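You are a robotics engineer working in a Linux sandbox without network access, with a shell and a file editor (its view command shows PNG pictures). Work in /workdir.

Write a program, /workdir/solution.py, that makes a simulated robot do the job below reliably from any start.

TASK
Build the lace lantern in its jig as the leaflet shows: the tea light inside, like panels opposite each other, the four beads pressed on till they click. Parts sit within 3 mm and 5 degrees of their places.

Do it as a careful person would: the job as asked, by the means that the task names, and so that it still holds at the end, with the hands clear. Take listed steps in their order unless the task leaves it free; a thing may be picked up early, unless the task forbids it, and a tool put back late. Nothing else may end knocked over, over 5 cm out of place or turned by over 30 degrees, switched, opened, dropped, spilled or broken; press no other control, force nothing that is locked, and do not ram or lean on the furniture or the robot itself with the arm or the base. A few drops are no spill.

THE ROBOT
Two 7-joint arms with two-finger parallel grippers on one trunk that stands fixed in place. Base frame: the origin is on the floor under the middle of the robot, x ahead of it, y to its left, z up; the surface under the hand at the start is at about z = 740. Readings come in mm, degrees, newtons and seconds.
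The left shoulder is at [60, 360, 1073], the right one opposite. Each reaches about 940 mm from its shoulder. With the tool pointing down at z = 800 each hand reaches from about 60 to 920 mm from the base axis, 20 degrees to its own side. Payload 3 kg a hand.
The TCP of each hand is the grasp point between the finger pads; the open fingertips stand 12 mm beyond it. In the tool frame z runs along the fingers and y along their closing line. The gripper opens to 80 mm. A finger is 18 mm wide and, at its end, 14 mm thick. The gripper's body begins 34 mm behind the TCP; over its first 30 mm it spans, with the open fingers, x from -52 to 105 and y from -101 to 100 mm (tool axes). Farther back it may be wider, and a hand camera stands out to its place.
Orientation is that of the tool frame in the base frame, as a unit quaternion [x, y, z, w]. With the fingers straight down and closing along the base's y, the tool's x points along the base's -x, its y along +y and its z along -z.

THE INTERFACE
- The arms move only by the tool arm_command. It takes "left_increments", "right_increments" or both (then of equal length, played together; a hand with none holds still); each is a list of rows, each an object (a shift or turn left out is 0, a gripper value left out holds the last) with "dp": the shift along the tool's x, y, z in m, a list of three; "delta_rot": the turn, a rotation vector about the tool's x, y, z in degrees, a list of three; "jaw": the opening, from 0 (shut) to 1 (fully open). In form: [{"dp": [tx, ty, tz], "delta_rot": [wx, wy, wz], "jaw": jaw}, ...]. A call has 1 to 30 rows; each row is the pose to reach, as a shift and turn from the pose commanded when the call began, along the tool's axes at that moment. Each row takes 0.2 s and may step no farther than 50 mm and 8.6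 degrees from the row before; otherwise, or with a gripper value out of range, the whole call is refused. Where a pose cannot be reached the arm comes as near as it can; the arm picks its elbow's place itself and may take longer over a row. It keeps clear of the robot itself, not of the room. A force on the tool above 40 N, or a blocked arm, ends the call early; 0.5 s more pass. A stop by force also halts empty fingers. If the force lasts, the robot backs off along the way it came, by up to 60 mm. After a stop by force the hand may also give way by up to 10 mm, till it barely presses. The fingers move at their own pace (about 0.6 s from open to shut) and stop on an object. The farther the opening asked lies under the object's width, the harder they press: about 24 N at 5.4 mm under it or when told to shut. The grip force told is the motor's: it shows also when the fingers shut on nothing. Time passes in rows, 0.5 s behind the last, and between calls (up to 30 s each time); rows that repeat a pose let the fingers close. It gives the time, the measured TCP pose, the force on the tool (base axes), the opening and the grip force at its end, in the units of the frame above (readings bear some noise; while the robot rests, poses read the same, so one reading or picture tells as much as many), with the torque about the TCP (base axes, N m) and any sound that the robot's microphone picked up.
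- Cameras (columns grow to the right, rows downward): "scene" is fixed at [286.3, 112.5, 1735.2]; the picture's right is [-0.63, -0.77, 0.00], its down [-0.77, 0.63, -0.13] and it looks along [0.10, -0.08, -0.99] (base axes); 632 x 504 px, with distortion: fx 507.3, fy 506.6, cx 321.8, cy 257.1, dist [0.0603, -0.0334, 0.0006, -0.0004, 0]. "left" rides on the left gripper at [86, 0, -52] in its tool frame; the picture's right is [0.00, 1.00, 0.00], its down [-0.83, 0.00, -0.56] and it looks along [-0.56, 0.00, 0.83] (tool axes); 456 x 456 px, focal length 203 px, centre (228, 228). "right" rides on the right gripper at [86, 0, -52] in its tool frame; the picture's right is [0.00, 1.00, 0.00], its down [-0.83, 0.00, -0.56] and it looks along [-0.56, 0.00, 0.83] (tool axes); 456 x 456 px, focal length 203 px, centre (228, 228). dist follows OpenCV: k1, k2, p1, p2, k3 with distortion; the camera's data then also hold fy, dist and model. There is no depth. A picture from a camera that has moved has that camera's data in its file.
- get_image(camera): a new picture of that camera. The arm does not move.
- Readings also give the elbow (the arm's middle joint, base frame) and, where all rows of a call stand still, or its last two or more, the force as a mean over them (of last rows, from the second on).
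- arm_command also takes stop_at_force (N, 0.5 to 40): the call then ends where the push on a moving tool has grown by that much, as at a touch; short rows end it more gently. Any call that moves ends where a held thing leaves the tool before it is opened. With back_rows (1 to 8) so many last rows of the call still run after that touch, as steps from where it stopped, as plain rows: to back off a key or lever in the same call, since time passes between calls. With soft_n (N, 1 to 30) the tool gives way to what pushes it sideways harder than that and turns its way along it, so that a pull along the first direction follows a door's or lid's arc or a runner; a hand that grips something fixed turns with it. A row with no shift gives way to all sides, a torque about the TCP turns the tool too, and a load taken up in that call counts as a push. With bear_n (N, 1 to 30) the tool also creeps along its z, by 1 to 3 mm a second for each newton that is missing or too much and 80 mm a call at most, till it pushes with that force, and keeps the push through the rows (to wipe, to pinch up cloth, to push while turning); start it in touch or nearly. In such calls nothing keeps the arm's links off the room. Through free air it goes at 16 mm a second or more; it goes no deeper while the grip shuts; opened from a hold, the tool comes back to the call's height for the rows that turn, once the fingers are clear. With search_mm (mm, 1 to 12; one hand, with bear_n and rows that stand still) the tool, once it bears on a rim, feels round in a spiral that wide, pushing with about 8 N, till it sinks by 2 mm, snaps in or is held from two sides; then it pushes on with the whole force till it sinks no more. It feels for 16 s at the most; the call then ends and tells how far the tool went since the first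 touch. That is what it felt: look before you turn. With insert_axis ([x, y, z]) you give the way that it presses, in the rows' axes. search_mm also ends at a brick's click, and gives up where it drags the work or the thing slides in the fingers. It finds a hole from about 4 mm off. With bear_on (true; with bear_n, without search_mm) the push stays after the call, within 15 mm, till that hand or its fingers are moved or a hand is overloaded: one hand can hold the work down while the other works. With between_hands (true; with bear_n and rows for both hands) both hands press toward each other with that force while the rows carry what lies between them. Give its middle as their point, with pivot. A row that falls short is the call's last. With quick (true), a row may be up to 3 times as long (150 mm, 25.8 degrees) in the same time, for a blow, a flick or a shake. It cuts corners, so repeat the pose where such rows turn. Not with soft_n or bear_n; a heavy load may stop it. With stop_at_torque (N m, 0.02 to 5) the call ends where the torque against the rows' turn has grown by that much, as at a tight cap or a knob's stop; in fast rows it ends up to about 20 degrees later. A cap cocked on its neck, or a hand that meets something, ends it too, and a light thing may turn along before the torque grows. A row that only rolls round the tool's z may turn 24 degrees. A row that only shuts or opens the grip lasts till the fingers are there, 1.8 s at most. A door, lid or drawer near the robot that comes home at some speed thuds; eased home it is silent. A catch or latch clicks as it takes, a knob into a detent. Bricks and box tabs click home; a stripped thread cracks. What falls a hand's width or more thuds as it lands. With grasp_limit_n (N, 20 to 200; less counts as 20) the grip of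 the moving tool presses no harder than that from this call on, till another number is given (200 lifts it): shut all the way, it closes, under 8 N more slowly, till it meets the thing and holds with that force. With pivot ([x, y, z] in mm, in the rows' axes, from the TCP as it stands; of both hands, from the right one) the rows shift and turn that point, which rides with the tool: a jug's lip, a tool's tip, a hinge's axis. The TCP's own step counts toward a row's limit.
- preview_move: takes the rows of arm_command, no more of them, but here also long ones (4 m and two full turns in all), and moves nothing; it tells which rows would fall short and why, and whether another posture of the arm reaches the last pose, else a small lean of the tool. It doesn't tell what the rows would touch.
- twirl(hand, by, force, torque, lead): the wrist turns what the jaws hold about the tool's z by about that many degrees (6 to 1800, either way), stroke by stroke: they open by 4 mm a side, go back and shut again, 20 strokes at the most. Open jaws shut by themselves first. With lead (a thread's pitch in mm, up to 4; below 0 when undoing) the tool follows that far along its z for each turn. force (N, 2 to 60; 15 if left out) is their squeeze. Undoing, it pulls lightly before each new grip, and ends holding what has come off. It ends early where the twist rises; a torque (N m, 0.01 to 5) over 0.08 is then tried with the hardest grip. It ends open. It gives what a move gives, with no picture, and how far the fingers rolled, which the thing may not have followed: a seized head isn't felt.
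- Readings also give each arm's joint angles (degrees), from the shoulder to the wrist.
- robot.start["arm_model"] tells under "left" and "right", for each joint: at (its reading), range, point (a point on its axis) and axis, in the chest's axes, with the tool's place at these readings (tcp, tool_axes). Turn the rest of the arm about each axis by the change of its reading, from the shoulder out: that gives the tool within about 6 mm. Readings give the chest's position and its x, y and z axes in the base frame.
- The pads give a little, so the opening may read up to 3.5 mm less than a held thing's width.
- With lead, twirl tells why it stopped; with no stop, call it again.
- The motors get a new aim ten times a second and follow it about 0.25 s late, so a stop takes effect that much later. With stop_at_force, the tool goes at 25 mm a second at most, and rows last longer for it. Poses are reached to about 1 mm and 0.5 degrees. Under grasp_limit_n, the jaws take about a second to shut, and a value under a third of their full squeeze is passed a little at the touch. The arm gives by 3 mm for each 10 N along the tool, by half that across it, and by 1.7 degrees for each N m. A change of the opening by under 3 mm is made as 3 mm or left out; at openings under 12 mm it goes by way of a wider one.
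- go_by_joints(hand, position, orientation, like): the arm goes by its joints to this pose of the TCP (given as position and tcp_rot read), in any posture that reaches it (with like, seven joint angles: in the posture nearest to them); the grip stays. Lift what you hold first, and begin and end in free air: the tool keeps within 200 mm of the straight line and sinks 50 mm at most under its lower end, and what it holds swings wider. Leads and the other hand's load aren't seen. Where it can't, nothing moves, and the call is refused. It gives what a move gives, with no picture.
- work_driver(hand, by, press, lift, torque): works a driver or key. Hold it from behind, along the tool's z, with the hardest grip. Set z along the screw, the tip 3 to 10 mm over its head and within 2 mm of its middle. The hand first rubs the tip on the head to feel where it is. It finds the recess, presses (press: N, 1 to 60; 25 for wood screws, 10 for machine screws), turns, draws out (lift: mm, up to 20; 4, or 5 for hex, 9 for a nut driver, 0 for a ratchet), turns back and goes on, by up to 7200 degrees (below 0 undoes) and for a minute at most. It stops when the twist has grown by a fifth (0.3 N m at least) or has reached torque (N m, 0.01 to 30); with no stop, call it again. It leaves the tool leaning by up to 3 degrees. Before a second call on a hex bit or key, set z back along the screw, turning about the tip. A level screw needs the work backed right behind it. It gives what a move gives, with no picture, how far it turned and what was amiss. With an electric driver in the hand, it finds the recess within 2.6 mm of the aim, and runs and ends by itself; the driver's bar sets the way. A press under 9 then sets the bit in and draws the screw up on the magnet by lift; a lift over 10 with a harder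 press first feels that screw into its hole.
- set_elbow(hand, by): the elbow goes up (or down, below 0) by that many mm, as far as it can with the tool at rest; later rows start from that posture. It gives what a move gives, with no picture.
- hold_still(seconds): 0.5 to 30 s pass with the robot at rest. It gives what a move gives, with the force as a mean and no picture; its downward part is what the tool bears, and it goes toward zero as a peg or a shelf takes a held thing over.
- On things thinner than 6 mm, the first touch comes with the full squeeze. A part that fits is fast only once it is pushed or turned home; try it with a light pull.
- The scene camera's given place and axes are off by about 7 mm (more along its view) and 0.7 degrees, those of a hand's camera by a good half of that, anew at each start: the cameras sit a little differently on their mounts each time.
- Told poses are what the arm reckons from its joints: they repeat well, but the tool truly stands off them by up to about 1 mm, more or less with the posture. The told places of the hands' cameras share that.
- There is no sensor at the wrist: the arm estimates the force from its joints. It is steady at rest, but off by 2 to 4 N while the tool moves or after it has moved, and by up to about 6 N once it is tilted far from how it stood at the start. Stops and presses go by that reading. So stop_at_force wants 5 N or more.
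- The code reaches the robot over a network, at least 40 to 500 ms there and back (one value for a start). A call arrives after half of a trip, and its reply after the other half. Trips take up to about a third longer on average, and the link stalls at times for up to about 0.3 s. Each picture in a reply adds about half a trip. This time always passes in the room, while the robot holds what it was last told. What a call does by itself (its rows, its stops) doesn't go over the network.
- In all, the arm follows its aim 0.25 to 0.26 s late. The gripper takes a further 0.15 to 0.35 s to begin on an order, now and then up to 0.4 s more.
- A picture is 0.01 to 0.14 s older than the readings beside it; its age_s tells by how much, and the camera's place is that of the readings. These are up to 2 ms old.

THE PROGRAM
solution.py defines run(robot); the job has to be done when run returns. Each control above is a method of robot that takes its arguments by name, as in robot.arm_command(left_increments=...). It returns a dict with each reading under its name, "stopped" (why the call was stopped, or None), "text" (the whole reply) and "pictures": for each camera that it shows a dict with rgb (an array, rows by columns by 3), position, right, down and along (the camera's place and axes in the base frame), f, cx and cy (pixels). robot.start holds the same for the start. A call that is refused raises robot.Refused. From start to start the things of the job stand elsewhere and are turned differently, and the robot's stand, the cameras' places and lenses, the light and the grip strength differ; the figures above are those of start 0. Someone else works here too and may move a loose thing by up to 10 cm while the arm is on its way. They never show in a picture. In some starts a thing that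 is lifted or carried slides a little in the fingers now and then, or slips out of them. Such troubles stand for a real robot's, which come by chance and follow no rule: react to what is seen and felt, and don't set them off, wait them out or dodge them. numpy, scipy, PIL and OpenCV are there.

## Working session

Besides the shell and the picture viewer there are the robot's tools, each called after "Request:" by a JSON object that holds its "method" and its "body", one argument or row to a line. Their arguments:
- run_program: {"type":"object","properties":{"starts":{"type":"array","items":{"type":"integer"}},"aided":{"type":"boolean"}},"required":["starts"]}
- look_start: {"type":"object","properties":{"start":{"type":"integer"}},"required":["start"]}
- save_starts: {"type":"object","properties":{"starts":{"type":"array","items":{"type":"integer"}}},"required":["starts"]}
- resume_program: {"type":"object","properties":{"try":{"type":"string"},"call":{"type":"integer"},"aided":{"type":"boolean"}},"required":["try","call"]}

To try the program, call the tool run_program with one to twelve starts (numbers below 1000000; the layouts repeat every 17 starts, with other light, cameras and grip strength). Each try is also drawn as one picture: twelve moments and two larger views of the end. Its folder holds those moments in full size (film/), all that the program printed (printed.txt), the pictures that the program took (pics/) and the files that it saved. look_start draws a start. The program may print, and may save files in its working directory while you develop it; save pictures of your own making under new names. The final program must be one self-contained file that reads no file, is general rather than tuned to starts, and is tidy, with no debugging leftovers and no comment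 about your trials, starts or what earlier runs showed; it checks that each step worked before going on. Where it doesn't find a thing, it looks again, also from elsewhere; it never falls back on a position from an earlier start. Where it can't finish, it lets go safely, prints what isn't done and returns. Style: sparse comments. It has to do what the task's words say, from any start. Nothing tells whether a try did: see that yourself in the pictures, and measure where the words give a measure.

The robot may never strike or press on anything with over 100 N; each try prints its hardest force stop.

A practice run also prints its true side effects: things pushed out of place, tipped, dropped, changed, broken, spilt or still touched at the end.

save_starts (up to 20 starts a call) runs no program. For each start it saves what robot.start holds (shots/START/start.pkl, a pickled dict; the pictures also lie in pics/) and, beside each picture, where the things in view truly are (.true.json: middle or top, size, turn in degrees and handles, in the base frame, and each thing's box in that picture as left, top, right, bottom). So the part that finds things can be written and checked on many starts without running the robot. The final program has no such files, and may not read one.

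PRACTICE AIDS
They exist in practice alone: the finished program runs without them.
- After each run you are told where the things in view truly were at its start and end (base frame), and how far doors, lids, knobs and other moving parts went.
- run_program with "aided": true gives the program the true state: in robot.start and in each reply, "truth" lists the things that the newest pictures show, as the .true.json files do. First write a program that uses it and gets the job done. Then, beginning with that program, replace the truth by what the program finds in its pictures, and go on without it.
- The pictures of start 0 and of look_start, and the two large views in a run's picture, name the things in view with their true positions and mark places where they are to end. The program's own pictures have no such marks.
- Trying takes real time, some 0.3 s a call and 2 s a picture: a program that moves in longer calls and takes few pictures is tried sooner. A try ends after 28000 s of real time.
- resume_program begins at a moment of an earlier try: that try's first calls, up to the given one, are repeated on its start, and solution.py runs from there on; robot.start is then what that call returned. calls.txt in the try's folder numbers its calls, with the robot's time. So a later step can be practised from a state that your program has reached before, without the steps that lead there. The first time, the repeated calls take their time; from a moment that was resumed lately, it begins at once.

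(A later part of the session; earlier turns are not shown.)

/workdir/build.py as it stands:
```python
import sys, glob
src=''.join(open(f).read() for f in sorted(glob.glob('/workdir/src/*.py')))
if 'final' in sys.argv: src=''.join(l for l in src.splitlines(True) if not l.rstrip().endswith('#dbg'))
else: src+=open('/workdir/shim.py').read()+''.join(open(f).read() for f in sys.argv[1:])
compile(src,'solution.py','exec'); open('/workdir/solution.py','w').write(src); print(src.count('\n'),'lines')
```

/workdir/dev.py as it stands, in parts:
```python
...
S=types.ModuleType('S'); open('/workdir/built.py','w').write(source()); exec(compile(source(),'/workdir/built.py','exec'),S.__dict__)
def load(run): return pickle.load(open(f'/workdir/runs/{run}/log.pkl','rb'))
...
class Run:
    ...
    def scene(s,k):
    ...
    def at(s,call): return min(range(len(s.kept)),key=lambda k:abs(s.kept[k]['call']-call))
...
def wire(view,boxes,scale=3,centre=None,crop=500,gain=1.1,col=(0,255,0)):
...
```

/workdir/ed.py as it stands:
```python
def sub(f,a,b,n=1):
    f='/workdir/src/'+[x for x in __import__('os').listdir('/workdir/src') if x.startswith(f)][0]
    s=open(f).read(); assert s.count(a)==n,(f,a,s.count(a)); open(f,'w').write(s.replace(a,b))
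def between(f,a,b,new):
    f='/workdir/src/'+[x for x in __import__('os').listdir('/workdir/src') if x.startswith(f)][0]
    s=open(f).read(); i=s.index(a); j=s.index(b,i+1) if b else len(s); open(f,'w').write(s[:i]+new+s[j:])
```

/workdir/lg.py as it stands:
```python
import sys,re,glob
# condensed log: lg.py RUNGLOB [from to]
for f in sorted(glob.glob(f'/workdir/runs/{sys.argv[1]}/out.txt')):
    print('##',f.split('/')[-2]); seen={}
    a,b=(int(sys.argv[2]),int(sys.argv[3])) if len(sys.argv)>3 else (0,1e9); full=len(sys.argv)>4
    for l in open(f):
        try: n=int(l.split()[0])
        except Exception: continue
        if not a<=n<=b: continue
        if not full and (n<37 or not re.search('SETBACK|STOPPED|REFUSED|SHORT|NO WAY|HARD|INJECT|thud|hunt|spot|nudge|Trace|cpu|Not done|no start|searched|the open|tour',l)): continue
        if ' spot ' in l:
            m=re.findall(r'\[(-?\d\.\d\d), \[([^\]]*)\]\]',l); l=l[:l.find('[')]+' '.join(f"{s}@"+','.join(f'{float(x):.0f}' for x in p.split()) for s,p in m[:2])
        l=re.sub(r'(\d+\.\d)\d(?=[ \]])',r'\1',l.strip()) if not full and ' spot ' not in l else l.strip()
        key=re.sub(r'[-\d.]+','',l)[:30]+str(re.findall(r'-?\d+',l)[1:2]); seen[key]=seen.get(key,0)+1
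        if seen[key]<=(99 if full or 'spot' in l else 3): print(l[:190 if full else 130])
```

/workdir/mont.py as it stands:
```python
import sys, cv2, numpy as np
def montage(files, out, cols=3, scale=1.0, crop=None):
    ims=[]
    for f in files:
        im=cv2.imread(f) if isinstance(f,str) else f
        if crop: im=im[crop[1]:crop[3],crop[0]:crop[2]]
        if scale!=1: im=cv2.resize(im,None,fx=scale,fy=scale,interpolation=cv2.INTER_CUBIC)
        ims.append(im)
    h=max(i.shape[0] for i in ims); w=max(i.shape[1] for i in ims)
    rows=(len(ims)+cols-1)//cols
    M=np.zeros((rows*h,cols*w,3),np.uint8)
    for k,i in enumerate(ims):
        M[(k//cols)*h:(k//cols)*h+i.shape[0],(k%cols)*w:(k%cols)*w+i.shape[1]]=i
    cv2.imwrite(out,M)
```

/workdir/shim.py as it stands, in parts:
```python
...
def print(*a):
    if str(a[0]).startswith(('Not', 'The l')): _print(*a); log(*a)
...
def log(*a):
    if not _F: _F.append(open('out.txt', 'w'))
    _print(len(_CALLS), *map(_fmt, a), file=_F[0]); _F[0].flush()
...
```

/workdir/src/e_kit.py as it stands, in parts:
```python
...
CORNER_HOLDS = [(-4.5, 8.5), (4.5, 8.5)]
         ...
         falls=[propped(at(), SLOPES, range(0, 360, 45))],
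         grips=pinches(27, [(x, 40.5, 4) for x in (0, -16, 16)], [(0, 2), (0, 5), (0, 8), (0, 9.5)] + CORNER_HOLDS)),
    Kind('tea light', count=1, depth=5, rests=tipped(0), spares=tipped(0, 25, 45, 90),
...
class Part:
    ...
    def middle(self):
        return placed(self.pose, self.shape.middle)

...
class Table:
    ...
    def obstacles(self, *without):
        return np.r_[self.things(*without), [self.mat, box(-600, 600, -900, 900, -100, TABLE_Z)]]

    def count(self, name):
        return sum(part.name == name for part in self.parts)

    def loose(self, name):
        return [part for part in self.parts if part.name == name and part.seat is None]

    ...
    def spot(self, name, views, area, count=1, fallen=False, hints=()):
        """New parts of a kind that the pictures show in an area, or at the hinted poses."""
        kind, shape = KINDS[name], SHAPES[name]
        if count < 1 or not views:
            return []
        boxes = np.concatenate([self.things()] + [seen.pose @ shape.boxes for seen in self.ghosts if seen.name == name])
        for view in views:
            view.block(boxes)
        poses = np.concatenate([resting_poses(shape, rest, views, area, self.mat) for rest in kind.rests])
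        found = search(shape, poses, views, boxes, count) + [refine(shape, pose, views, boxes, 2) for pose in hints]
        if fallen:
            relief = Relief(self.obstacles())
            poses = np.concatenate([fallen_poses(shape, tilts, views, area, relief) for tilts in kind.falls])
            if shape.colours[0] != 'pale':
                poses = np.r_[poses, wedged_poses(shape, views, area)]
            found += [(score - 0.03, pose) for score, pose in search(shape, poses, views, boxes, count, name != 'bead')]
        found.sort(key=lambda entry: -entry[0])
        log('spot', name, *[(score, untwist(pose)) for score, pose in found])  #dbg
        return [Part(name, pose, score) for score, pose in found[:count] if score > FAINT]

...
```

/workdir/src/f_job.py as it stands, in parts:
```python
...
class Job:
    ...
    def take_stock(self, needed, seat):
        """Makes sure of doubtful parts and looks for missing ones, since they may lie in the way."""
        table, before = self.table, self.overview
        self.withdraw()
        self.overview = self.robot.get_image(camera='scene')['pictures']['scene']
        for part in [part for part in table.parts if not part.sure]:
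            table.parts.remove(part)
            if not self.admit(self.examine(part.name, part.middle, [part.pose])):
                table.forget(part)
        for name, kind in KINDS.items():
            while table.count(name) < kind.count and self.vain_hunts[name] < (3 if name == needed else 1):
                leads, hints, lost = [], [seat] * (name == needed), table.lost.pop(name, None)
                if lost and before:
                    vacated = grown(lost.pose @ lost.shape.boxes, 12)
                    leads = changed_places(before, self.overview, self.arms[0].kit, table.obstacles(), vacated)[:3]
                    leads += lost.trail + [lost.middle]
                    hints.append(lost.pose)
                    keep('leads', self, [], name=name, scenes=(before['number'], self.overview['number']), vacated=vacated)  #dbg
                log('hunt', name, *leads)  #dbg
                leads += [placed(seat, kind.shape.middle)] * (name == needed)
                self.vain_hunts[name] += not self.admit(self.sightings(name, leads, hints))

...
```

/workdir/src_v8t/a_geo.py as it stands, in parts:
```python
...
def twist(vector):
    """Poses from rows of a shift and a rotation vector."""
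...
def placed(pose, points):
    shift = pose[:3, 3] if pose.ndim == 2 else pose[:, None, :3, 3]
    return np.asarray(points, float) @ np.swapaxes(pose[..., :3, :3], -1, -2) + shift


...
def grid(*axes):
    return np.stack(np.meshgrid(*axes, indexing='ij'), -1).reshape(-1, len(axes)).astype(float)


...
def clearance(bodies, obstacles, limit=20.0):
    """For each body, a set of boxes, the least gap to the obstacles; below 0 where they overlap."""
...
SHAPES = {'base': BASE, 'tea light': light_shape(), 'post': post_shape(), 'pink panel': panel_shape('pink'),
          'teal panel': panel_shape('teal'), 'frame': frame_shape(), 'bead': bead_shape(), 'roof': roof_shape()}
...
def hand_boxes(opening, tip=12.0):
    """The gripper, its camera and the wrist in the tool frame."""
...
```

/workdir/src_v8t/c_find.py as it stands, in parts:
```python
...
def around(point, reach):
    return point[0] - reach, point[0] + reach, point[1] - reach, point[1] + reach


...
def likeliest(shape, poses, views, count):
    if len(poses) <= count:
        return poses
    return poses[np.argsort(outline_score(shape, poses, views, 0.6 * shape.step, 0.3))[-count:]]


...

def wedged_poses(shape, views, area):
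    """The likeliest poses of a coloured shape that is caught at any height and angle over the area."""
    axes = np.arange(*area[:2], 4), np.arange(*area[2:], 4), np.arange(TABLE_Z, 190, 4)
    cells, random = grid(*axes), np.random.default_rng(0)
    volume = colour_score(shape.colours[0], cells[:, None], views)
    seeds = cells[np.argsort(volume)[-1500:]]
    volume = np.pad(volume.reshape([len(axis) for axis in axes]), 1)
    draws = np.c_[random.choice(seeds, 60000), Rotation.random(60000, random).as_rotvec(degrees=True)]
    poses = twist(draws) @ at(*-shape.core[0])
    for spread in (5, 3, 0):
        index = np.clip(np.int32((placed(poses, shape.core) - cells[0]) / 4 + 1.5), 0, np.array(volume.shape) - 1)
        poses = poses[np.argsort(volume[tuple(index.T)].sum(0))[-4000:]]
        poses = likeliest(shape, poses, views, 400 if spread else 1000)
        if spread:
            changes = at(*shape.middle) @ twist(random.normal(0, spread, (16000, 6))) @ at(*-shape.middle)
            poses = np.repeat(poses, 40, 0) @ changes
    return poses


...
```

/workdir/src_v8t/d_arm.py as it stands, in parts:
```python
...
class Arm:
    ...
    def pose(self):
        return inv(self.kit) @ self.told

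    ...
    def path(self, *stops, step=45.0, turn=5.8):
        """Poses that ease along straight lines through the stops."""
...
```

```bash
cd /workdir; python3 lg.py '037_start131' 325 362 full | grep -v 'NO WAY' | cut -c1-260; cat calls.py; python3 calls.py 037_start131 334 342 | cut -c1-250
```

```text
## 037_start131
328 check teal panel 0.50 [-1.53 -0.47 0.27 -0.17 0.05 -0.64]
328 placed 0.50
328 == frame 632.50
333 plan frame left 2.34 45 [-109.97 229.71 -5.88] grip [40.5 -0.35 5.97] lean [ 9.76 10. ]
337 hover 0.78 0.70 [-0.05 2.22 0.08 -0.2 0.38 -0.04] nearby [0.70, [-0.07 2.24 0.09]]
340 STOPPED left stopped in row 1 (left hand): the force on the tool passed its limit at 40 N (the readings are from after the [-70.49 232.24 -2.66]
340 grip 39.70 [ 0.78 -0.96 -0.94 0.27 -0.06 -0.3 ]
341 SETBACK frame the fingers did not get it
354 spot frame 0.80@-110,230,-10,-0,-0,0 0.79@-110,230,-10,-0,-0,0
354 plan frame left 2.43 45 [-109.95 230.15 -5.97] grip [ 0.87 40.5 8.92] lean [ 9.89 10. ]
357 hover 0.80 0.64 [-1.63 -0.01 0.07 0.09 -0.37 -0.11] nearby [0.64, [-1.61 -0.02 0.09]]
360 grip 26.50 [ 0.16 0.15 -0.53 0.01 -0.22 0.28]
import sys,pickle,numpy as np,glob
np.set_printoptions(precision=0,suppress=True,linewidth=200)
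C=pickle.load(open(glob.glob(f'/workdir/runs/{sys.argv[1]}/log.pkl')[0],'rb'))['calls']
for k in range(int(sys.argv[2])-1,int(sys.argv[3])):
    n,kw,r=C[k]
    if n=='get_image': print(k+1,'pic',kw['camera']); continue
    if n=='preview_move': print(k+1,'preview',r['text'][:150]); continue
    hs=[h for h in('left','right') if k==0 or any(np.abs(np.array(r[h+key])-[c for c in C[:k] if h+key in c[2]][-1][2][h+key]).max()>.3 for key in('_position','_gripper_width'))]
    t=[l for l in r['text'].split('\n') if ':' not in l[:26] or l.startswith(('stopped','heard'))]
    print(k+1,n[:6],{a:b for a,b in kw.items() if a in('stop_at_force','search_mm')} or '',*[f"{h[0]} {np.array(r[h+'_position'])} j{np.array(r[h+'_joint angles'])} w{r[h+'_gripper_width']} F{np.array(r[h+'_contact_force'])}" for h in hs],' '.join(t)[:int(sys.argv[4]) if len(sys.argv)>4 else 200])
334 go_by_  l [503. 426. 942.] j[ -6.  -5.  -0. 145. -19.  41. -78.] w80.0 F[ 1. -1.  0.] r [ 486. -314. 1106.] j[  7. -22.  -1. 137.  -0.  66. -84.] w80.0 F[ 0.  0. -0.] 
335 go_by_  l [434. 314. 801.] j[  5.  10.  -0. 156. -37.  17. -49.] w80.0 F[-0. -1.  1.] 
336 arm_co  l [434. 314. 801.] j[  5.  10.  -0. 156. -37.  17. -50.] w44.9 F[-0. -1.  1.] left joints allow a turn about the tool's z of: [170.0, -240.0]
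337 pic left
338 arm_co  l [435. 316. 801.] j[  4.  10.   0. 156. -36.  16. -51.] w44.9 F[ 0. -1.  1.] left joints allow a turn about the tool's z of: [170.0, -240.0]
339 arm_co {'stop_at_force': 8} l [434. 317. 762.] j[  8.  19.  -5. 153. -44.  12. -44.] w44.9 F[ 0. -2.  3.] left joints allow a turn about the tool's z of: [180.0, -240.0]
340 arm_co  l [434. 317. 762.] j[  8.  19.  -5. 154. -44.  12. -44.] w39.7 F[-0. -1.  1.] left joints allow a turn about the tool's z of: [180.0, -240.0] stopped in row 1 (left hand): the force on the tool passed its limit at 40 N (the readings are f
341 arm_co  l [434. 317. 762.] j[  8.  19.  -5. 153. -44.  12. -43.] w44.7 F[ 0. -1.  1.] left joints allow a turn about the tool's z of: [180.0, -240.0]
342 arm_co  l [434. 317. 802.] j[  4.  10.   1. 156. -35.  17. -52.] w44.7 F[ 0. -2.  0.] left joints allow a turn about the tool's z of: [170.0, -240.0]
```

```bash
cd /workdir; cat > t61.py <<'E'
from dev import *
R=Run('037_start131')
e,job,views,part=R.scene(R.at(337))
v=views[0]
r=R.calls[339][2]; print(r['text'][:1500])
T=S.at(*r['left_position']); T[:3,:3]=S.Rotation.from_quat(r['left_tcp_rot']).as_matrix(); T=S.inv(job.arms[0].kit)@T
hb=T@S.hand_boxes(39.7)
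print(S.placed(hb,S.grid([-1,1],[-1,1],[-1,1]))[...,2].min(1))
ims=[wire(v,hb[:0],2,None),wire(v,hb,2,None)]
montage(ims,'v/a.png',2)
E
python3 t61.py
```

```text
time_s: 657.8
left_position: [433.5, 317.0, 762.1]
left_tcp_rot: [0.703, 0.707, 0.058, -0.059]
left_contact_force: [-0.3, -1.2, 0.8]
left_mean force: [-0.28, -1.13, 5.67]
left_wrist_torque: [0.08, -0.1, -0.09]
left_gripper_width: 39.7
left_grasp_force: 0.1
left_joint angles: [7.7, 18.7, -4.8, 153.5, -43.5, 11.6, -43.7]
left_elbow: [239.0, 343.1, 1345.9]
right_position: [486.0, -314.1, 1106.1]
right_tcp_rot: [0.708, -0.706, -0.001, -0.002]
right_contact_force: [-0.4, 0.1, 1.0]
right_mean force: [-0.19, 0.02, -0.05]
right_wrist_torque: [-0.08, -0.07, 0.01]
right_gripper_width: 80.0
right_grasp_force: 0.1
right_joint angles: [7.0, -22.3, -0.9, 136.7, -0.2, 65.5, -83.9]
right_elbow: [17.1, -366.9, 1397.0]
left joints allow a turn about the tool's z of: [180.0, -240.0]
chest position: [-0.0, -0.1, 1073.0]
chest axes: [[1.0, 0.0, 0.0], [0.0, 1.0, 0.0], [0.0, 0.0, 1.0]]
stops so far: 1, the hardest at 40 N
stopped in row 1 (left hand): the force on the tool passed its limit at 40 N (the readings are from after the stop); the commanded pose is now the measured one
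[-16.01 -15.96   1.57   1.63  13.23  13.31  25.67  29.02  49.95  71.31  92.61 151.75]
```

View /workdir/v/a.png

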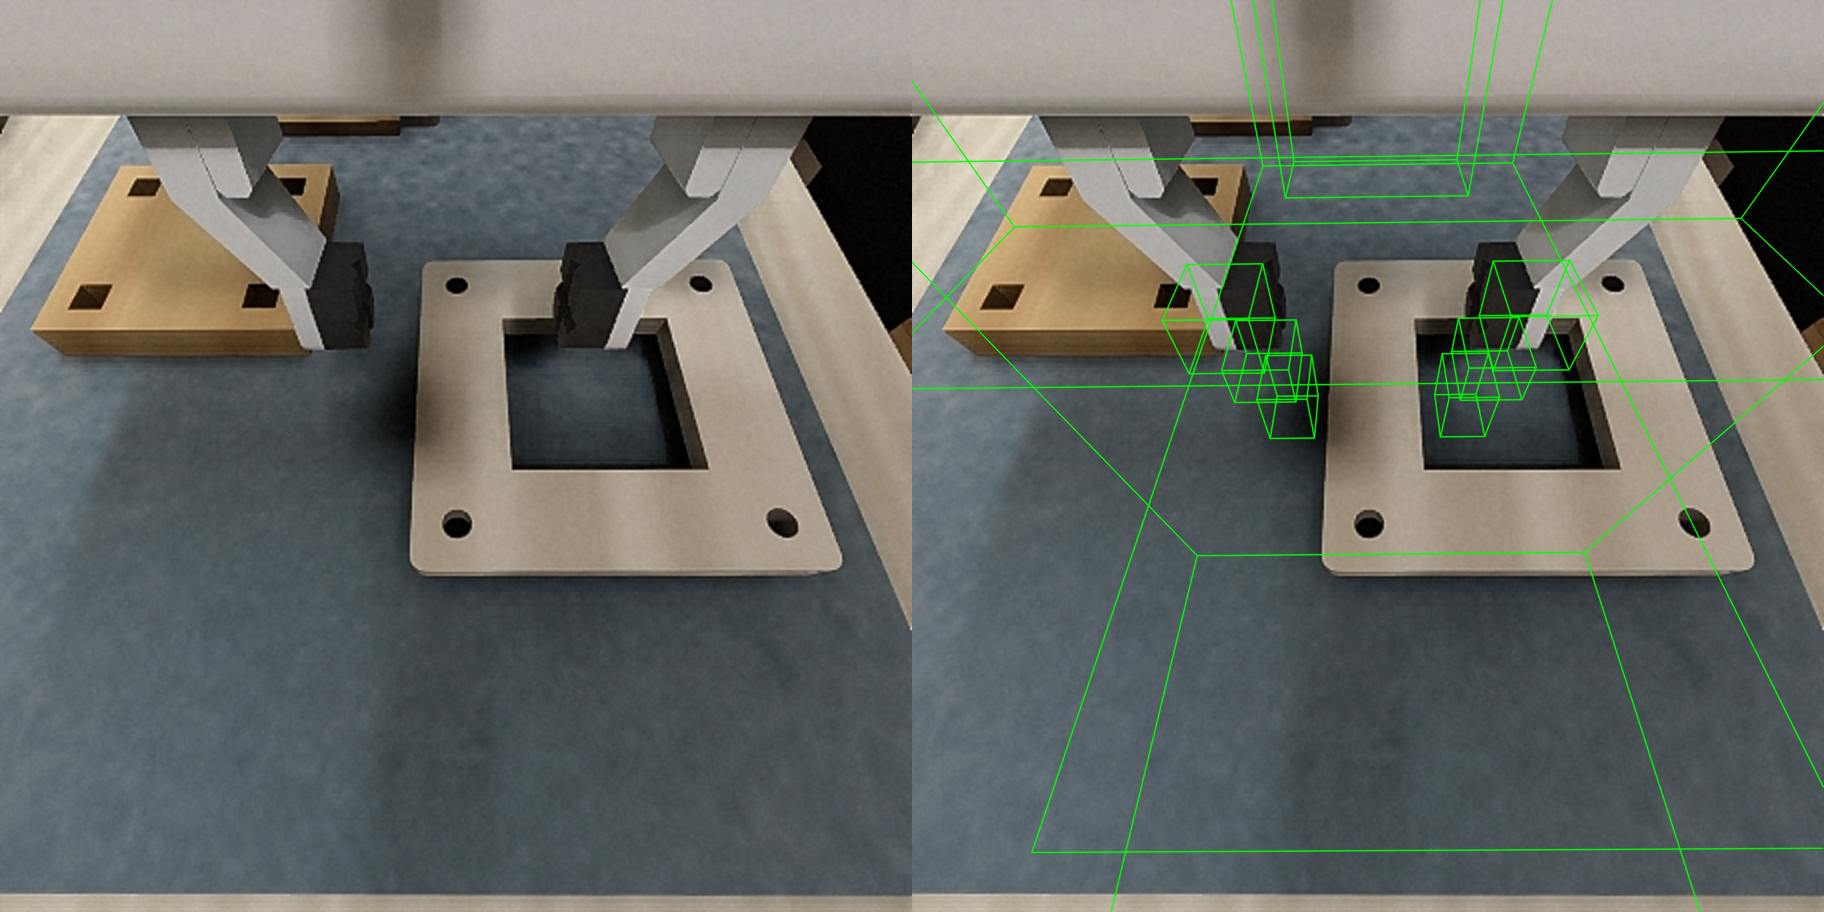

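```bash
cd /workdir; grep -n "def hand_boxes" -A16 src/a_geo.py; cat > t62.py <<'E'
import pickle,glob,sys,numpy as np,collections
res=collections.defaultdict(list)
for d in sorted(glob.glob('runs/03[457]_*')):
    C=pickle.load(open(d+'/log.pkl','rb'))['calls']; name=None
    for l in open(d+'/out.txt'):
        w=l.split()
        if len(w)>3 and w[1]=='plan': name=w[2]; arm='left' if ' left ' in l else 'right'; g=l.split('grip')[1].strip()
        if len(w)>3 and w[1]=='grip':
            k=int(w[0]); r=C[k-1][2]; p=C[k-2][2]
            res[name].append((r.get(arm+'_mean force',[0,0,0])[2], r[arm+'_contact_force'][2], p[arm+'_contact_force'][2], d[5:],k,g))
for n,v in res.items():
    a=np.array([x[:3] for x in v]); print(n,len(v),'mean pct',np.percentile(a[:,0],[5,50,90,100]).round(1),'end',np.percentile(a[:,1],[5,50,90,100]).round(1),'before',np.percentile(a[:,2],[5,50,90,100]).round(1))
    for x in sorted(v,reverse=True)[:4]: print('    ',x)
E
python3 t62.py
```

```text
269:def hand_boxes(opening, tip=12.0):
270-    """The gripper, its camera and the wrist in the tool frame."""
271-    half = opening / 2
272-    fingers = [at(yaw=turn) @ piece for piece in (box(-9, 9, half, half + 14, -6, tip),
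273-                                                   box(-10, 10, half + 3, half + 20, -18, -6),
274-                                                   box(-11, 11, half + 9, half + 28, -34, -18)) for turn in (0, 180)]
275-    return np.array(fingers + [box(-31, 31, -101, 101, -105, -34), box(-53, -30, -24, 24, -80, -41),
276-                               box(68, 112, -24, 24, -84, -42), box(30, 90, -15, 15, -110, -70),
277-                               column(50, -170, -105), column(80, -290, -170)])
tea 29 mean pct [-1.3  0.6  3.1  3.8] end [-1.4  0.6  3.   3.8] before [-1.2  0.6  3.1  3.8]
     (3.82, 3.8, 3.8, '034_start111', 56, '[ 0. 0. 19.] lean [0.14 0.03]')
     (3.58, 3.6, 3.6, '034_start113', 69, '[ 0. 0. 19.] lean [0.1 0.03]')
     (3.11, 3.2, 3.1, '034_start109', 56, '[-0.4 -1.51 20.86] lean [10.02 10. ]')
     (3.08, 3.0, 3.1, '034_start112', 70, '[ 0. 0. 19.] lean [0.24 0.03]')
post 125 mean pct [-1.   0.5  2.1  3.6] end [-1.   0.6  2.1  3.7] before [-1.3  0.5  2.1  3.6]
     (3.62, 3.6, 3.6, '037_start130', 135, '[ 0. 0. 94.] lean [0.27 0.03]')
     (3.6, 3.7, 3.5, '034_start111', 118, '[ 0. 0. 94.] lean [0.08 0.03]')
     (3.17, 3.1, 3.2, '037_start130', 197, '[ 0. 0. 84.5] lean [0.49 0.03]')
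     (3.05, 3.0, 3.0, '034_start114', 86, '[ 0. 0. 84.5] lean [0.09 0.03]')
pink 56 mean pct [-0.1  1.   2.8  3.7] end [-0.2  1.   2.8  3.8] before [-0.2  0.9  3.   3.9]
     (3.71, 3.8, 3.6, '034_start112', 226, '[ 0. -0. 86.5] lean [0.19 0.03]')
     (3.7, 3.7, 3.5, '037_start133', 214, '[ 0. 0. 86.5] lean [0.43 0.03]')
     (3.53, 3.5, 3.5, '034_start112', 258, '[ 0. 0. 86.5] lean [1.42 0.03]')
     (3.32, 3.3, 3.9, '034_start113', 266, '[ 0. -0. 86.5] lean [0.13 0.03]')
teal 58 mean pct [-1.2  0.7  3.2  3.8] end [-1.2  0.6  3.2  3.8] before [-1.3  0.5  3.1  4.2]
     (3.81, 3.8, 3.8, '034_start112', 292, '[ 0. 0. 86.5] lean [0.82 0.03]')
     (3.5, 3.5, 3.6, '037_start133', 305, '[ 0. 0. 86.5] lean [0.65 0.03]')
     (3.43, 3.3, 3.6, '034_start111', 286, '[ 0. 0. 86.5] lean [0.7 0.03]')
     (3.42, 3.4, 3.3, '034_start113', 301, '[ 0. 0. 86.5] lean [0.53 0.03]')
frame 30 mean pct [-0.9  0.5  2.4  5.7] end [-1.   0.5  2.   3.4] before [-0.9  0.6  2.4  3.4]
     (5.67, 0.8, 3.2, '037_start131', 340, '[40.5 -0.35 5.97] lean [ 9.76 10. ]')
     (3.34, 3.4, 3.4, '034_start109', 334, '[40.5 -0.87 8.92] lean [10.23 10. ]')
     (2.65, 2.6, 2.6, '037_start130', 384, '[40.5 -0. 6. ] lean [0.24 0.03]')
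     (2.4, 2.4, 2.4, '034_start111', 352, '[40.5 -0.87 8.92] lean [10.11 10. ]')
bead 143 mean pct [-1.2  0.5  2.2  4.5] end [-1.3  0.4  2.3  4.5] before [-1.3  0.5  2.4  5.2]
     (4.47, 4.5, 4.5, '034_start113', 398, '[ 0. 0. 13.5] lean [0.17 0.03]')
     (4.22, 4.0, 5.2, '034_start114', 431, '[ 0. -0.96 16.42] lean [10. 10.]')
     (3.51, 3.5, 3.3, '034_start109', 430, '[ 0. 0. 13.5] lean [0.18 0.03]')
     (3.24, 3.2, 3.2, '034_start111', 415, '[ 0. 0. 13.5] lean [0.04 0.03]')
roof 29 mean pct [-1.2  0.8  2.9  3.6] end [-1.2  0.8  2.8  4. ] before [-1.3  0.7  2.2  3. ]
     (3.55, 4.0, 2.0, '034_start112', 585, '[-0. -1.04 44.91] lean [10.04 10. ]')
     (3.25, 3.3, 2.9, '037_start133', 494, '[ 0. 0. 45.] lean [0.12 0.03]')
     (2.95, 2.9, 3.0, '034_start113', 524, '[-0. -0. 45.] lean [0.32 0.03]')
     (2.85, 2.8, 2.9, '034_start111', 518, '[ 0. 1.32 48.53] lean [20.55 20. ]')
```

```bash
cd /workdir; python3 - <<'E'
from ed import *
sub('e_',"[(0, 2), (0, 5), (0, 8), (0, 9.5)] + CORNER_HOLDS","[(0, 3), (0, 5), (0, 8), (0, 9.5)] + CORNER_HOLDS")
E
cat > t63.py <<'E'
from dev import *
R=Run('037_start135')
ims=[]
for c in (93,101):
    e,job,views,part=R.scene(R.at(c))
    bx=np.concatenate([p.pose@p.shape.boxes for p in job.table.parts if p.name=='post'])
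    for v in views: ims.append(wire(v,bx,1.6,np.array([30,170,40.]),480))
print([(p.name,p.middle,p.seat is not None) for p in job.table.parts if p.name=='post'])
montage(ims,'v/a.png',4)
E
python3 t63.py;  python3 lg.py '037_start135' 60 93 full | cut -c1-200;  python3 lg.py '037_start135' 456 532 full | cut -c1-200
```

```text
[('post', array([ -0.09, 129.73,  47.45]), False), ('post', array([ 60.07, 130.05,  47.24]), False), ('post', array([ 60.03, 189.56,  47.4 ]), False)]
## 037_start135
62 height -0.47
66 check tea light 0.39 [-0.26 0.19 -0.42 0.02 -0.05 0. ]
66 placed 0.39
66 == post 104.80
72 plan post left 1.71 34 [ 0.06 189.7 47.35] grip [ 0. 0. 84.5] lean [0.11 0.03]
76 hover 0.46 0.54 [-0.05 0.87 0.03 -0.03 0.14 -0.54] nearby [0.41, [49.72 15.81 0.03]]
80 grip 15.80 [-0.05 -0.12 0.02 -0.05 -0.03 0.47]
82 HEARD [heard: thud]
82 STOPPED left stopped in row 7 (left hand): the held thing left the tool; the commanded pose is now the measured one [ 0.03 191.1 249.96]
82 SETBACK post it slipped out of the fingers
85 hunt post [ 65.68 190.44 14.32] [ 3.17 137.72 61.14] [ 15.88 213.18 -18. ] [ 0.03 191.1 0. ] [ 0.01 190.57 47.38]
93 spot post 0.22@74,189,-4,0,1,-0 0.09@3,191,-4,0,-1,-4
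## 037_start135
456 spot post 0.14@-0,199,35,-0,33,-14 0.13@37,195,88,170,-17,-51
456 plan post left 2.21 34 [ -0.09 129.73 47.45] grip [-0. 0. 84.5] lean [0.16 0.03]
460 hover 0.47 0.52 [-0.08 0.47 -0.08 -0.21 0.17 -0.48] nearby [0.35, [ 2.05 -19.09 0. ]]
463 grip 15.80 [ 0.42 -0.07 0.02 0.21 -0.27 -0.19]
468 watch 12.00 12.00 [ 178.24 -277.82 155.45] [ 5. 30. 2. 99. 43. 78. -132.]
471 held 0.38 [ 1. -0.15 0.12 -0.04 0.03 0.35] 0.38 [ 1.11 -0.19 -1.2 -0.06 0. 0.36]
474 held 0.36 [ 0.04 0.21 0.24 -0.08 0. 0.35] 0.36 [-0.01 0.2 0.28 -0.09 0.03 0.54]
476 height -0.40
480 check post 0.56 [ 0.13 0.06 -0.19 -0.07 -0.08 0.62]
480 placed 0.56
480 == post 990.70
486 plan post left 1.83 34 [ 60.07 130.05 47.24] grip [ 0. 0. 84.5] lean [0.46 0.03]
490 hover 0.46 0.58 [ 0.04 0.01 -0.03 0.01 0.31 -0.5 ] nearby [0.49, [ -0.23 -16.51 -0.02]]
493 grip 15.80 [-0.51 -0.11 0.05 -0.13 -0.01 -0.08]
498 watch 11.72 11.72 [ 150.84 -234.85 155.83] [ 9. 28. 2. 100. 37. 84. -139.]
501 held 0.44 [ 0.47 -0.14 0.29 0.12 -0.17 0.11] 0.44 [ 0.67 -0.19 0.2 0.11 -0.34 0.33]
504 held 0.44 [-0.08 -0.1 0.18 0.03 -0.21 0.09] 0.44 [-0.06 -0.1 2.77 0.06 -0.3 0.1 ]
508 height -0.88
512 check post 0.60 [-0.01 -0.03 -0.03 -0.18 -0.01 -0.39]
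512 placed 0.60
512 == post 1032.20
518 plan post left 2.85 34 [ 60.03 189.56 47.4 ] grip [-0. 0. 84.5] lean [0.35 0.03]
522 hover 0.45 0.09 [ 1.76 0.88 0. -0.31 0.05 -1.15] nearby [0.17, [88.98 1.24 -8. ]]
522 SETBACK post it is no longer where it was
526 hunt post [ 60.03 189.56 47.4 ]
532 spot post 0.33@81,191,92,-49,-161,10 0.25@65,190,-4,0,-0,-27
```

View /workdir/v/a.png

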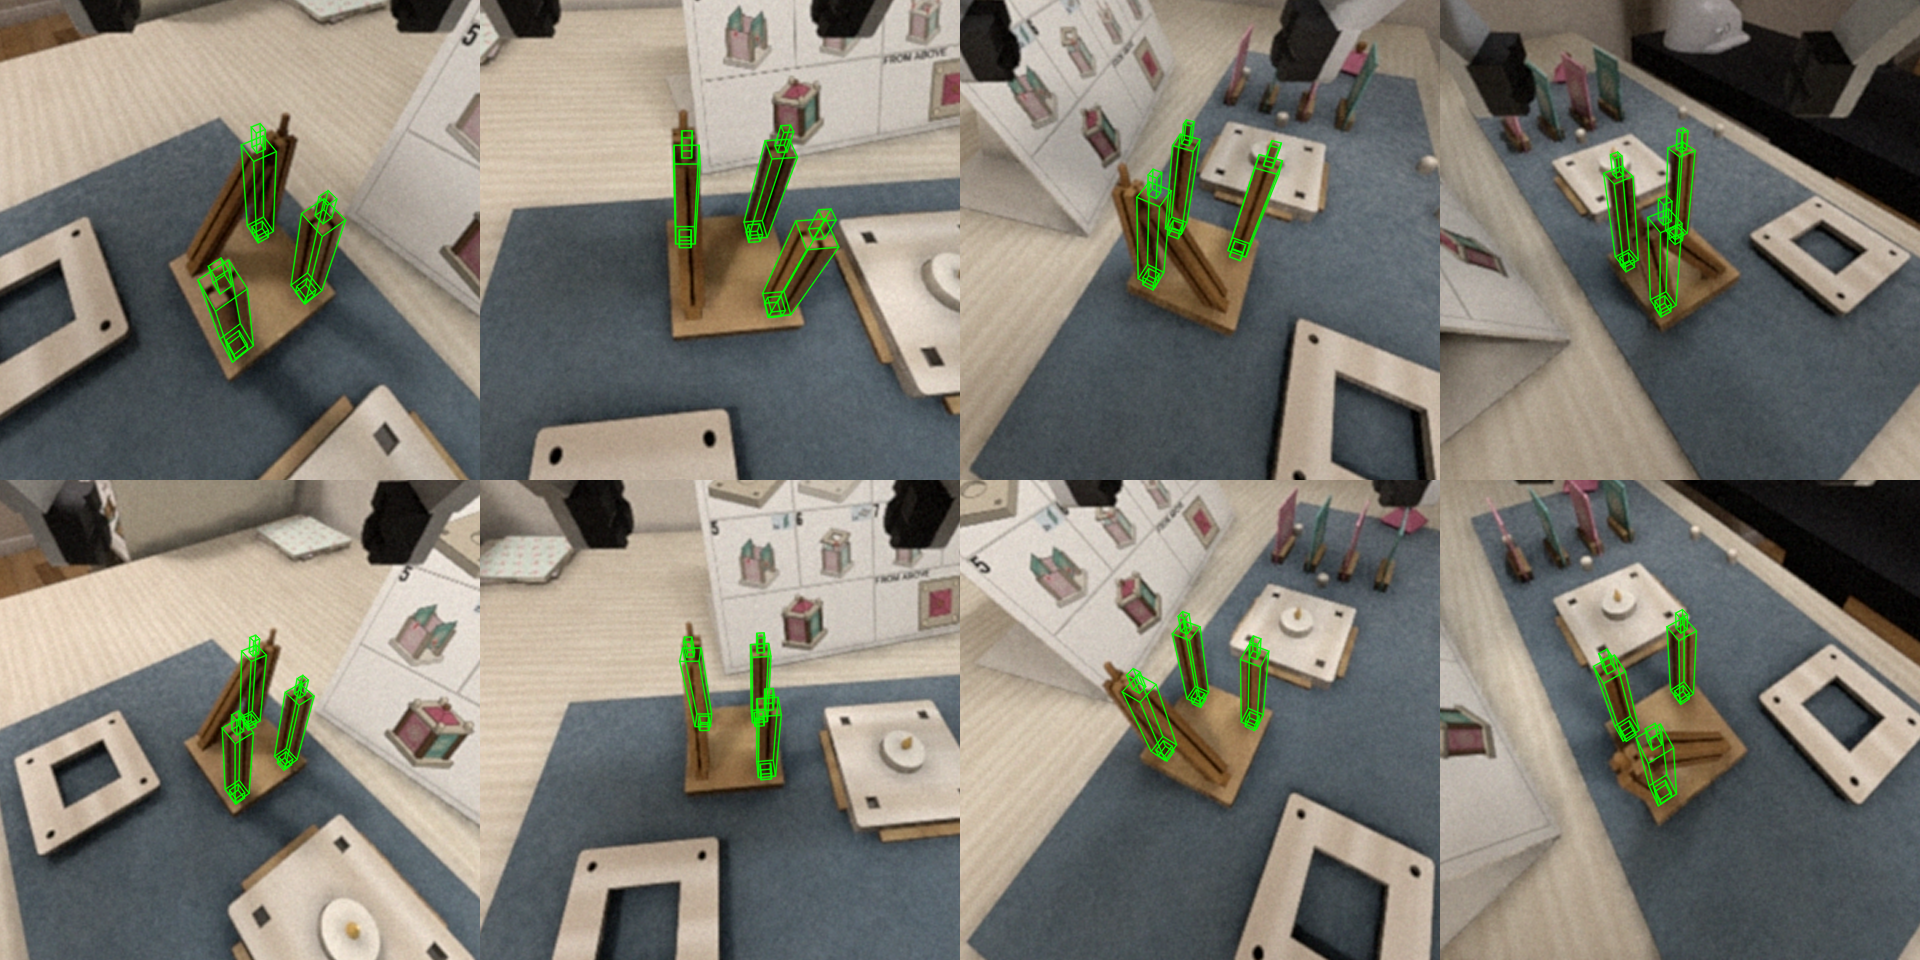

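```bash
cd /workdir; grep -n "^def clearance" -A32 src/a_geo.py; cat > t64.py <<'E'
from dev import *
import re
cases=[]
for d in sorted(glob.glob('runs/0[23][0-9]_*')):
    if not os.path.exists(d+'/out.txt') or int(d[5:8])<29: continue
    for l in open(d+'/out.txt'):
        m=re.match(r'(\d+) spot (\w+ panel|post|roof) \[(\S+), \[(.*?)\]\]',l)
        if m:
            p=np.array(m[4].split(),float); T=S.twist(p); mid=S.placed(T,S.SHAPES[m[2]].middle)
            if float(m[3])>0.3 and mid[2]>5 and abs(T[2,2])<0.98: cases.append((d[5:],int(m[1]),m[2],float(m[3]),mid.round()))
for c in cases: print(c)
pickle.dump(cases,open('cases64.pkl','wb'))
E
python3 t64.py | head -70
```

```text
120:def clearance(bodies, obstacles, limit=20.0):
121-    """For each body, a set of boxes, the least gap to the obstacles; below 0 where they overlap."""
122-    if len(bodies) > 300:
123-        return np.concatenate([clearance(some, obstacles, limit) for some in batches(bodies, 300)])
124-    result = np.full(len(bodies), limit, np.float32)
125-    middles, axes, halves, extents = unpacked(bodies)
126-    centres, other_axes, other_halves, other_extents = unpacked(obstacles)
127-    near = np.ones((len(obstacles), middles.shape[1]), bool)
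128-    for k in range(3):
129-        near &= middles[k] - extents[k] < (centres[k] + other_extents[k] + limit)[:, None]
130-        near &= middles[k] + extents[k] > (centres[k] - other_extents[k] - limit)[:, None]
131-    b, a = np.nonzero(near)
132-    gaps = separation(centres.take(b, -1) - middles.take(a, -1), axes.take(a, -1), halves.take(a, -1),
133-                      other_axes.take(b, -1), other_halves.take(b, -1))
134-    np.minimum.at(result, a // bodies.shape[1], gaps)
135-    return result.astype(float)
136-
137-
138-def first_hit(eye, rays, boxes):
139-    """How many ray lengths from the eye each ray enters a box."""
140-    nearest, rays = np.full(len(rays), np.inf, np.float32), np.ascontiguousarray(rays.T, np.float32)
141-    middles = np.float32(boxes[:, :3, 3] - eye)
142-    tangents = (middles ** 2).sum(1) - (boxes[:, :3, :3] ** 2).sum((1, 2))
143-    near = middles @ (rays / norm(rays, axis=0)) > np.where(tangents > 0, np.abs(tangents) ** 0.5, -np.inf)[:, None]
144-    for back, some in zip(np.float32(inv(boxes[near.any(1)])), map(np.flatnonzero, near[near.any(1)])):
145-        start, way = np.float32(placed(back, eye))[:, None], back[:3, :3] @ rays.take(some, 1) + 1e-12
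146-        low, high = (-1 - start) / way, (1 - start) / way
147-        enter, leave = np.minimum(low, high).max(0), np.maximum(low, high).min(0)
148-        hit = (enter > 0) & (enter < np.minimum(leave, nearest[some]))
149-        nearest[some[hit]] = enter[hit]
150-    return nearest
151-
152-
('029_start2', 399, 'teal panel', 0.32, array([ -5., -13.,  46.]))
('029_start2', 510, 'teal panel', 0.32, array([-4., -6., 46.]))
('029_start2', 560, 'teal panel', 0.31, array([ -85., -146.,   40.]))
('029_start2', 638, 'teal panel', 0.31, array([-5., -5., 46.]))
('029_start2', 655, 'teal panel', 0.37, array([-10.,  -2.,  46.]))
('029_start2', 703, 'teal panel', 0.49, array([ 1., -3., 36.]))
('029_start2', 714, 'teal panel', 0.54, array([ 0., -4., 36.]))
('029_start2', 725, 'teal panel', 0.54, array([ 1., -3., 36.]))
('029_start2', 736, 'teal panel', 0.54, array([ 0., -3., 35.]))
('029_start2', 747, 'teal panel', 0.56, array([ 0., -3., 35.]))
('029_start2', 758, 'teal panel', 0.57, array([-0., -3., 35.]))
('029_start2', 769, 'teal panel', 0.58, array([-0., -3., 35.]))
('029_start2', 780, 'teal panel', 0.57, array([-0., -3., 35.]))
('029_start2', 791, 'teal panel', 0.58, array([-0., -3., 34.]))
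('029_start2', 802, 'teal panel', 0.59, array([-0., -3., 34.]))
('029_start2', 813, 'teal panel', 0.6, array([-0., -3., 34.]))
('029_start2', 824, 'teal panel', 0.59, array([-0., -2., 34.]))
('029_start2', 835, 'teal panel', 0.61, array([-0., -2., 34.]))
('029_start2', 846, 'teal panel', 0.59, array([-0., -2., 33.]))
('029_start2', 857, 'teal panel', 0.61, array([-0., -2., 33.]))
('029_start3', 345, 'pink panel', 0.5, array([  45., -146.,   19.]))
('029_start3', 385, 'pink panel', 0.52, array([  45., -146.,   19.]))
('029_start3', 395, 'pink panel', 0.53, array([  44., -146.,   19.]))
('029_start3', 405, 'pink panel', 0.5, array([  43., -146.,   19.]))
('029_start3', 415, 'pink panel', 0.53, array([  43., -146.,   19.]))
('029_start3', 425, 'pink panel', 0.53, array([  43., -146.,   16.]))
('029_start3', 435, 'pink panel', 0.54, array([  43., -145.,   15.]))
('029_start3', 445, 'pink panel', 0.54, array([  43., -145.,   15.]))
('029_start3', 455, 'pink panel', 0.5, array([  42., -145.,   15.]))
('029_start3', 465, 'pink panel', 0.52, array([  42., -145.,   15.]))
('029_start3', 475, 'pink panel', 0.51, array([  43., -145.,   15.]))
('029_start3', 485, 'pink panel', 0.51, array([  43., -145.,   15.]))
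('029_start3', 495, 'pink panel', 0.51, array([  44., -146.,   17.]))
('029_start3', 505, 'pink panel', 0.56, array([  43., -146.,   17.]))
('029_start3', 515, 'pink panel', 0.55, array([  43., -146.,   17.]))
('029_start3', 525, 'pink panel', 0.55, array([  43., -146.,   17.]))
('029_start5', 231, 'pink panel', 0.62, array([ 62., -22.,  18.]))
('029_start5', 270, 'pink panel', 0.64, array([ 62., -22.,  18.]))
('029_start5', 280, 'pink panel', 0.66, array([ 62., -22.,  18.]))
('029_start5', 290, 'pink panel', 0.65, array([ 62., -22.,  18.]))
('029_start5', 300, 'pink panel', 0.66, array([ 62., -22.,  18.]))
('029_start5', 310, 'pink panel', 0.66, array([ 62., -22.,  18.]))
('029_start5', 320, 'pink panel', 0.67, array([ 62., -22.,  18.]))
('029_start5', 330, 'pink panel', 0.66, array([ 62., -22.,  18.]))
('029_start5', 340, 'pink panel', 0.65, array([ 62., -22.,  18.]))
('029_start5', 350, 'pink panel', 0.65, array([ 62., -22.,  17.]))
('029_start5', 360, 'pink panel', 0.67, array([ 62., -22.,  17.]))
('029_start5', 370, 'pink panel', 0.65, array([ 62., -22.,  17.]))
('029_start5', 380, 'pink panel', 0.67, array([ 62., -22.,  17.]))
('029_start5', 390, 'pink panel', 0.67, array([ 63., -22.,  17.]))
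('029_start5', 400, 'pink panel', 0.64, array([ 62., -22.,  17.]))
('029_start5', 410, 'pink panel', 0.67, array([ 62., -22.,  17.]))
('030_start0', 290, 'teal panel', 0.69, array([-48., -95.,  23.]))
('030_start12', 261, 'pink panel', 0.34, array([ 55., -21.,  59.]))
('030_start12', 734, 'teal panel', 0.71, array([ -5., -98.,  10.]))
('030_start12', 1140, 'teal panel', 0.41, array([ 2., 15., 44.]))
('030_start13', 228, 'pink panel', 0.32, array([ -2., -24.,  28.]))
('030_start13', 377, 'pink panel', 0.32, array([  0., -25.,  30.]))
('030_start13', 387, 'pink panel', 0.35, array([  0., -25.,  30.]))
('030_start13', 397, 'pink panel', 0.34, array([  0., -25.,  30.]))
('030_start13', 407, 'pink panel', 0.33, array([  0., -25.,  30.]))
('030_start16', 345, 'teal panel', 0.32, array([-30., -78.,  51.]))
('030_start3', 209, 'pink panel', 0.59, array([  49., -133.,   39.]))
('030_start3', 506, 'teal panel', 0.32, array([-7., 22., 96.]))
('030_start3', 634, 'teal panel', 0.33, array([-8., 23., 96.]))
('030_start3', 771, 'teal panel', 0.33, array([-11., -20.,  50.]))
('030_start3', 828, 'teal panel', 0.32, array([-14.,  56.,  64.]))
('030_start3', 890, 'teal panel', 0.32, array([  1., -18.,  34.]))
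('030_start3', 901, 'teal panel', 0.33, array([  1., -18.,  35.]))
('030_start3', 912, 'teal panel', 0.33, array([  1., -18.,  35.]))
```

```bash
cd /workdir; cat > t65.py <<'E'
from dev import *
cases=[('037_start135',(93,101,160,235,274,532,583,664)),('029_start2',(399,703)),('029_start3',(345,)),('029_start5',(231,)),('030_start0',(290,)),('030_start12',(261,734,1140)),('030_start16',(345,)),('030_start3',(209,506))]
for run,calls in cases:
    R=Run(run)
    for c in calls:
        k=[k for k,e in enumerate(R.kept) if e['call']==c and e['tag'] in('examine','hunt')]
        if not k: continue
        e,job,views,_=R.scene(k[0]); t=time.time()
        rad=S.SHAPES[e['name']].radius
        got=job.table.spot(e['name'],views,S.around(e['place'],25+rad if e['tag']=='examine' else 150),1,True)
        print(run,c,e['tag'],[(round(p.score,2),p.middle.round(),round(p.pose[2,2],2)) for p in got],round(time.time()-t,1),flush=True)
E
python3 t65.py > o65a.txt 2>&1 &
sleep 3; cat > e72.py <<'E'
from ed import *
sub('c_','''def wedged_poses(shape, views, area):
    """The likeliest poses of a coloured shape that is caught at any height and angle over the area."""''','''def wedged_poses(shape, views, area, obstacles):
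    """The likeliest poses of a coloured shape that is caught on the obstacles at any height and angle."""''')
sub('c_',"""        poses = likeliest(shape, poses, views, 400 if spread else 1000)
        if spread:
            changes = at(*shape.middle) @ twist(random.normal(0, spread, (16000, 6))) @ at(*-shape.middle)
            poses = np.repeat(poses, 40, 0) @ changes
""","""        poses = poses[clearance(poses[:, None] @ shape.boxes, obstacles) < 4 + 2 * spread]
        poses = likeliest(shape, poses, views, 400 if spread else 1000)
        if spread:
            changes = twist(random.normal(0, spread, (40 * len(poses), 6)))
            poses = np.repeat(poses, 40, 0) @ at(*shape.middle) @ changes @ at(*-shape.middle)
""")
sub('e_',"wedged_poses(shape, views, area)","wedged_poses(shape, views, area, self.obstacles())")
sub('f_',"""            while table.count(name) < kind.count and self.vain_hunts[name] < (3 if name == needed else 1):
""","""            urgent = name == needed and not table.loose(name)
            while table.count(name) < kind.count and (name in table.lost or self.vain_hunts[name, urgent] < 1 + urgent):
""")
sub('f_',"self.vain_hunts[name] += not","self.vain_hunts[name, urgent] += not")
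E
python3 e72.py; python3 t65.py > o65b.txt 2>&1; wait; paste -d'\n' o65a.txt o65b.txt
```

```text
037_start135 93 examine [(np.float64(0.22), array([ 75., 189.,  47.]), np.float64(1.0))] 2.5
037_start135 93 examine [(np.float64(0.22), array([ 75., 189.,  47.]), np.float64(1.0))] 3.6
037_start135 101 examine [(np.float64(0.23), array([ 76., 190.,  47.]), np.float64(1.0))] 2.0
037_start135 101 examine [(np.float64(0.23), array([ 76., 190.,  47.]), np.float64(1.0))] 2.0
037_start135 160 examine [] 1.9
037_start135 160 examine [] 1.9
037_start135 235 hunt [(np.float64(0.23), array([-247., -220.,  -23.]), np.float64(-0.0))] 3.6
037_start135 235 hunt [(np.float64(0.22), array([-248., -220.,  -25.]), np.float64(-0.03))] 3.7
037_start135 274 hunt [(np.float64(0.25), array([-272., -189.,  173.]), np.float64(0.03))] 2.7
037_start135 274 hunt [(np.float64(0.23), array([-248., -322.,  -25.]), np.float64(0.02))] 2.8
037_start135 532 examine [(np.float64(0.33), array([ 69., 189.,  42.]), np.float64(-0.97))] 1.7
037_start135 532 examine [(np.float64(0.33), array([ 69., 189.,  42.]), np.float64(-0.97))] 1.6
037_start135 583 hunt [(np.float64(0.31), array([ 12., 203.,  58.]), np.float64(-0.83))] 3.7
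037_start135 583 hunt [(np.float64(0.31), array([ 12., 203.,  58.]), np.float64(-0.83))] 3.5
037_start135 664 examine [(np.float64(0.32), array([-259.,  -96.,  101.]), np.float64(-0.88))] 0.8
037_start135 664 examine [(np.float64(0.26), array([-308.,  -89.,  -17.]), np.float64(0.11))] 0.8
029_start2 399 examine [] 2.5
029_start2 399 examine [] 2.4
029_start2 703 examine [(np.float64(0.43), array([ 1., -4., 38.]), np.float64(0.72))] 2.7
029_start2 703 examine [(np.float64(0.43), array([ 1., -4., 38.]), np.float64(0.72))] 2.4
029_start3 345 examine [(np.float64(0.42), array([  44., -145.,   15.]), np.float64(0.01))] 2.3
029_start3 345 examine [(np.float64(0.42), array([  44., -145.,   15.]), np.float64(0.01))] 2.4
029_start5 231 examine [(np.float64(0.62), array([ 62., -22.,  18.]), np.float64(0.01))] 2.7
029_start5 231 examine [(np.float64(0.62), array([ 62., -22.,  18.]), np.float64(0.01))] 2.7
030_start0 290 examine [(np.float64(0.69), array([-48., -95.,  23.]), np.float64(0.64))] 3.7
030_start0 290 examine [(np.float64(0.69), array([-48., -95.,  23.]), np.float64(0.64))] 3.7
030_start12 261 examine [(np.float64(0.58), array([ 54., -10.,  48.]), np.float64(-1.0))] 1.3
030_start12 261 examine [(np.float64(0.58), array([ 54., -10.,  48.]), np.float64(-1.0))] 1.4
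030_start12 734 examine [(np.float64(0.71), array([ -5., -98.,  10.]), np.float64(-0.17))] 3.8
030_start12 734 examine [(np.float64(0.71), array([ -5., -98.,  10.]), np.float64(-0.17))] 3.9
030_start12 1140 hunt [(np.float64(0.41), array([ 2.,  0., 57.]), np.float64(0.69))] 2.7
030_start12 1140 hunt [(np.float64(0.41), array([ 2.,  0., 57.]), np.float64(0.69))] 2.7
030_start16 345 hunt [(np.float64(0.4), array([  2., -20., 121.]), np.float64(0.63))] 2.5
030_start16 345 hunt [] 3.2
030_start3 209 examine [(np.float64(0.59), array([  49., -132.,   39.]), np.float64(-0.83))] 2.9
030_start3 209 examine [(np.float64(0.59), array([  49., -132.,   39.]), np.float64(-0.83))] 2.9
030_start3 506 hunt [(np.float64(0.29), array([-5., 21., 94.]), np.float64(-0.81))] 3.5
030_start3 506 hunt [(np.float64(0.42), array([-12.,  20., 104.]), np.float64(-0.74))] 2.7
```

```bash
cd /workdir; python3 build.py; awk 'length>120 && !/#dbg/' src/*.py | wc -l
```

```text
2064 lines
0
```

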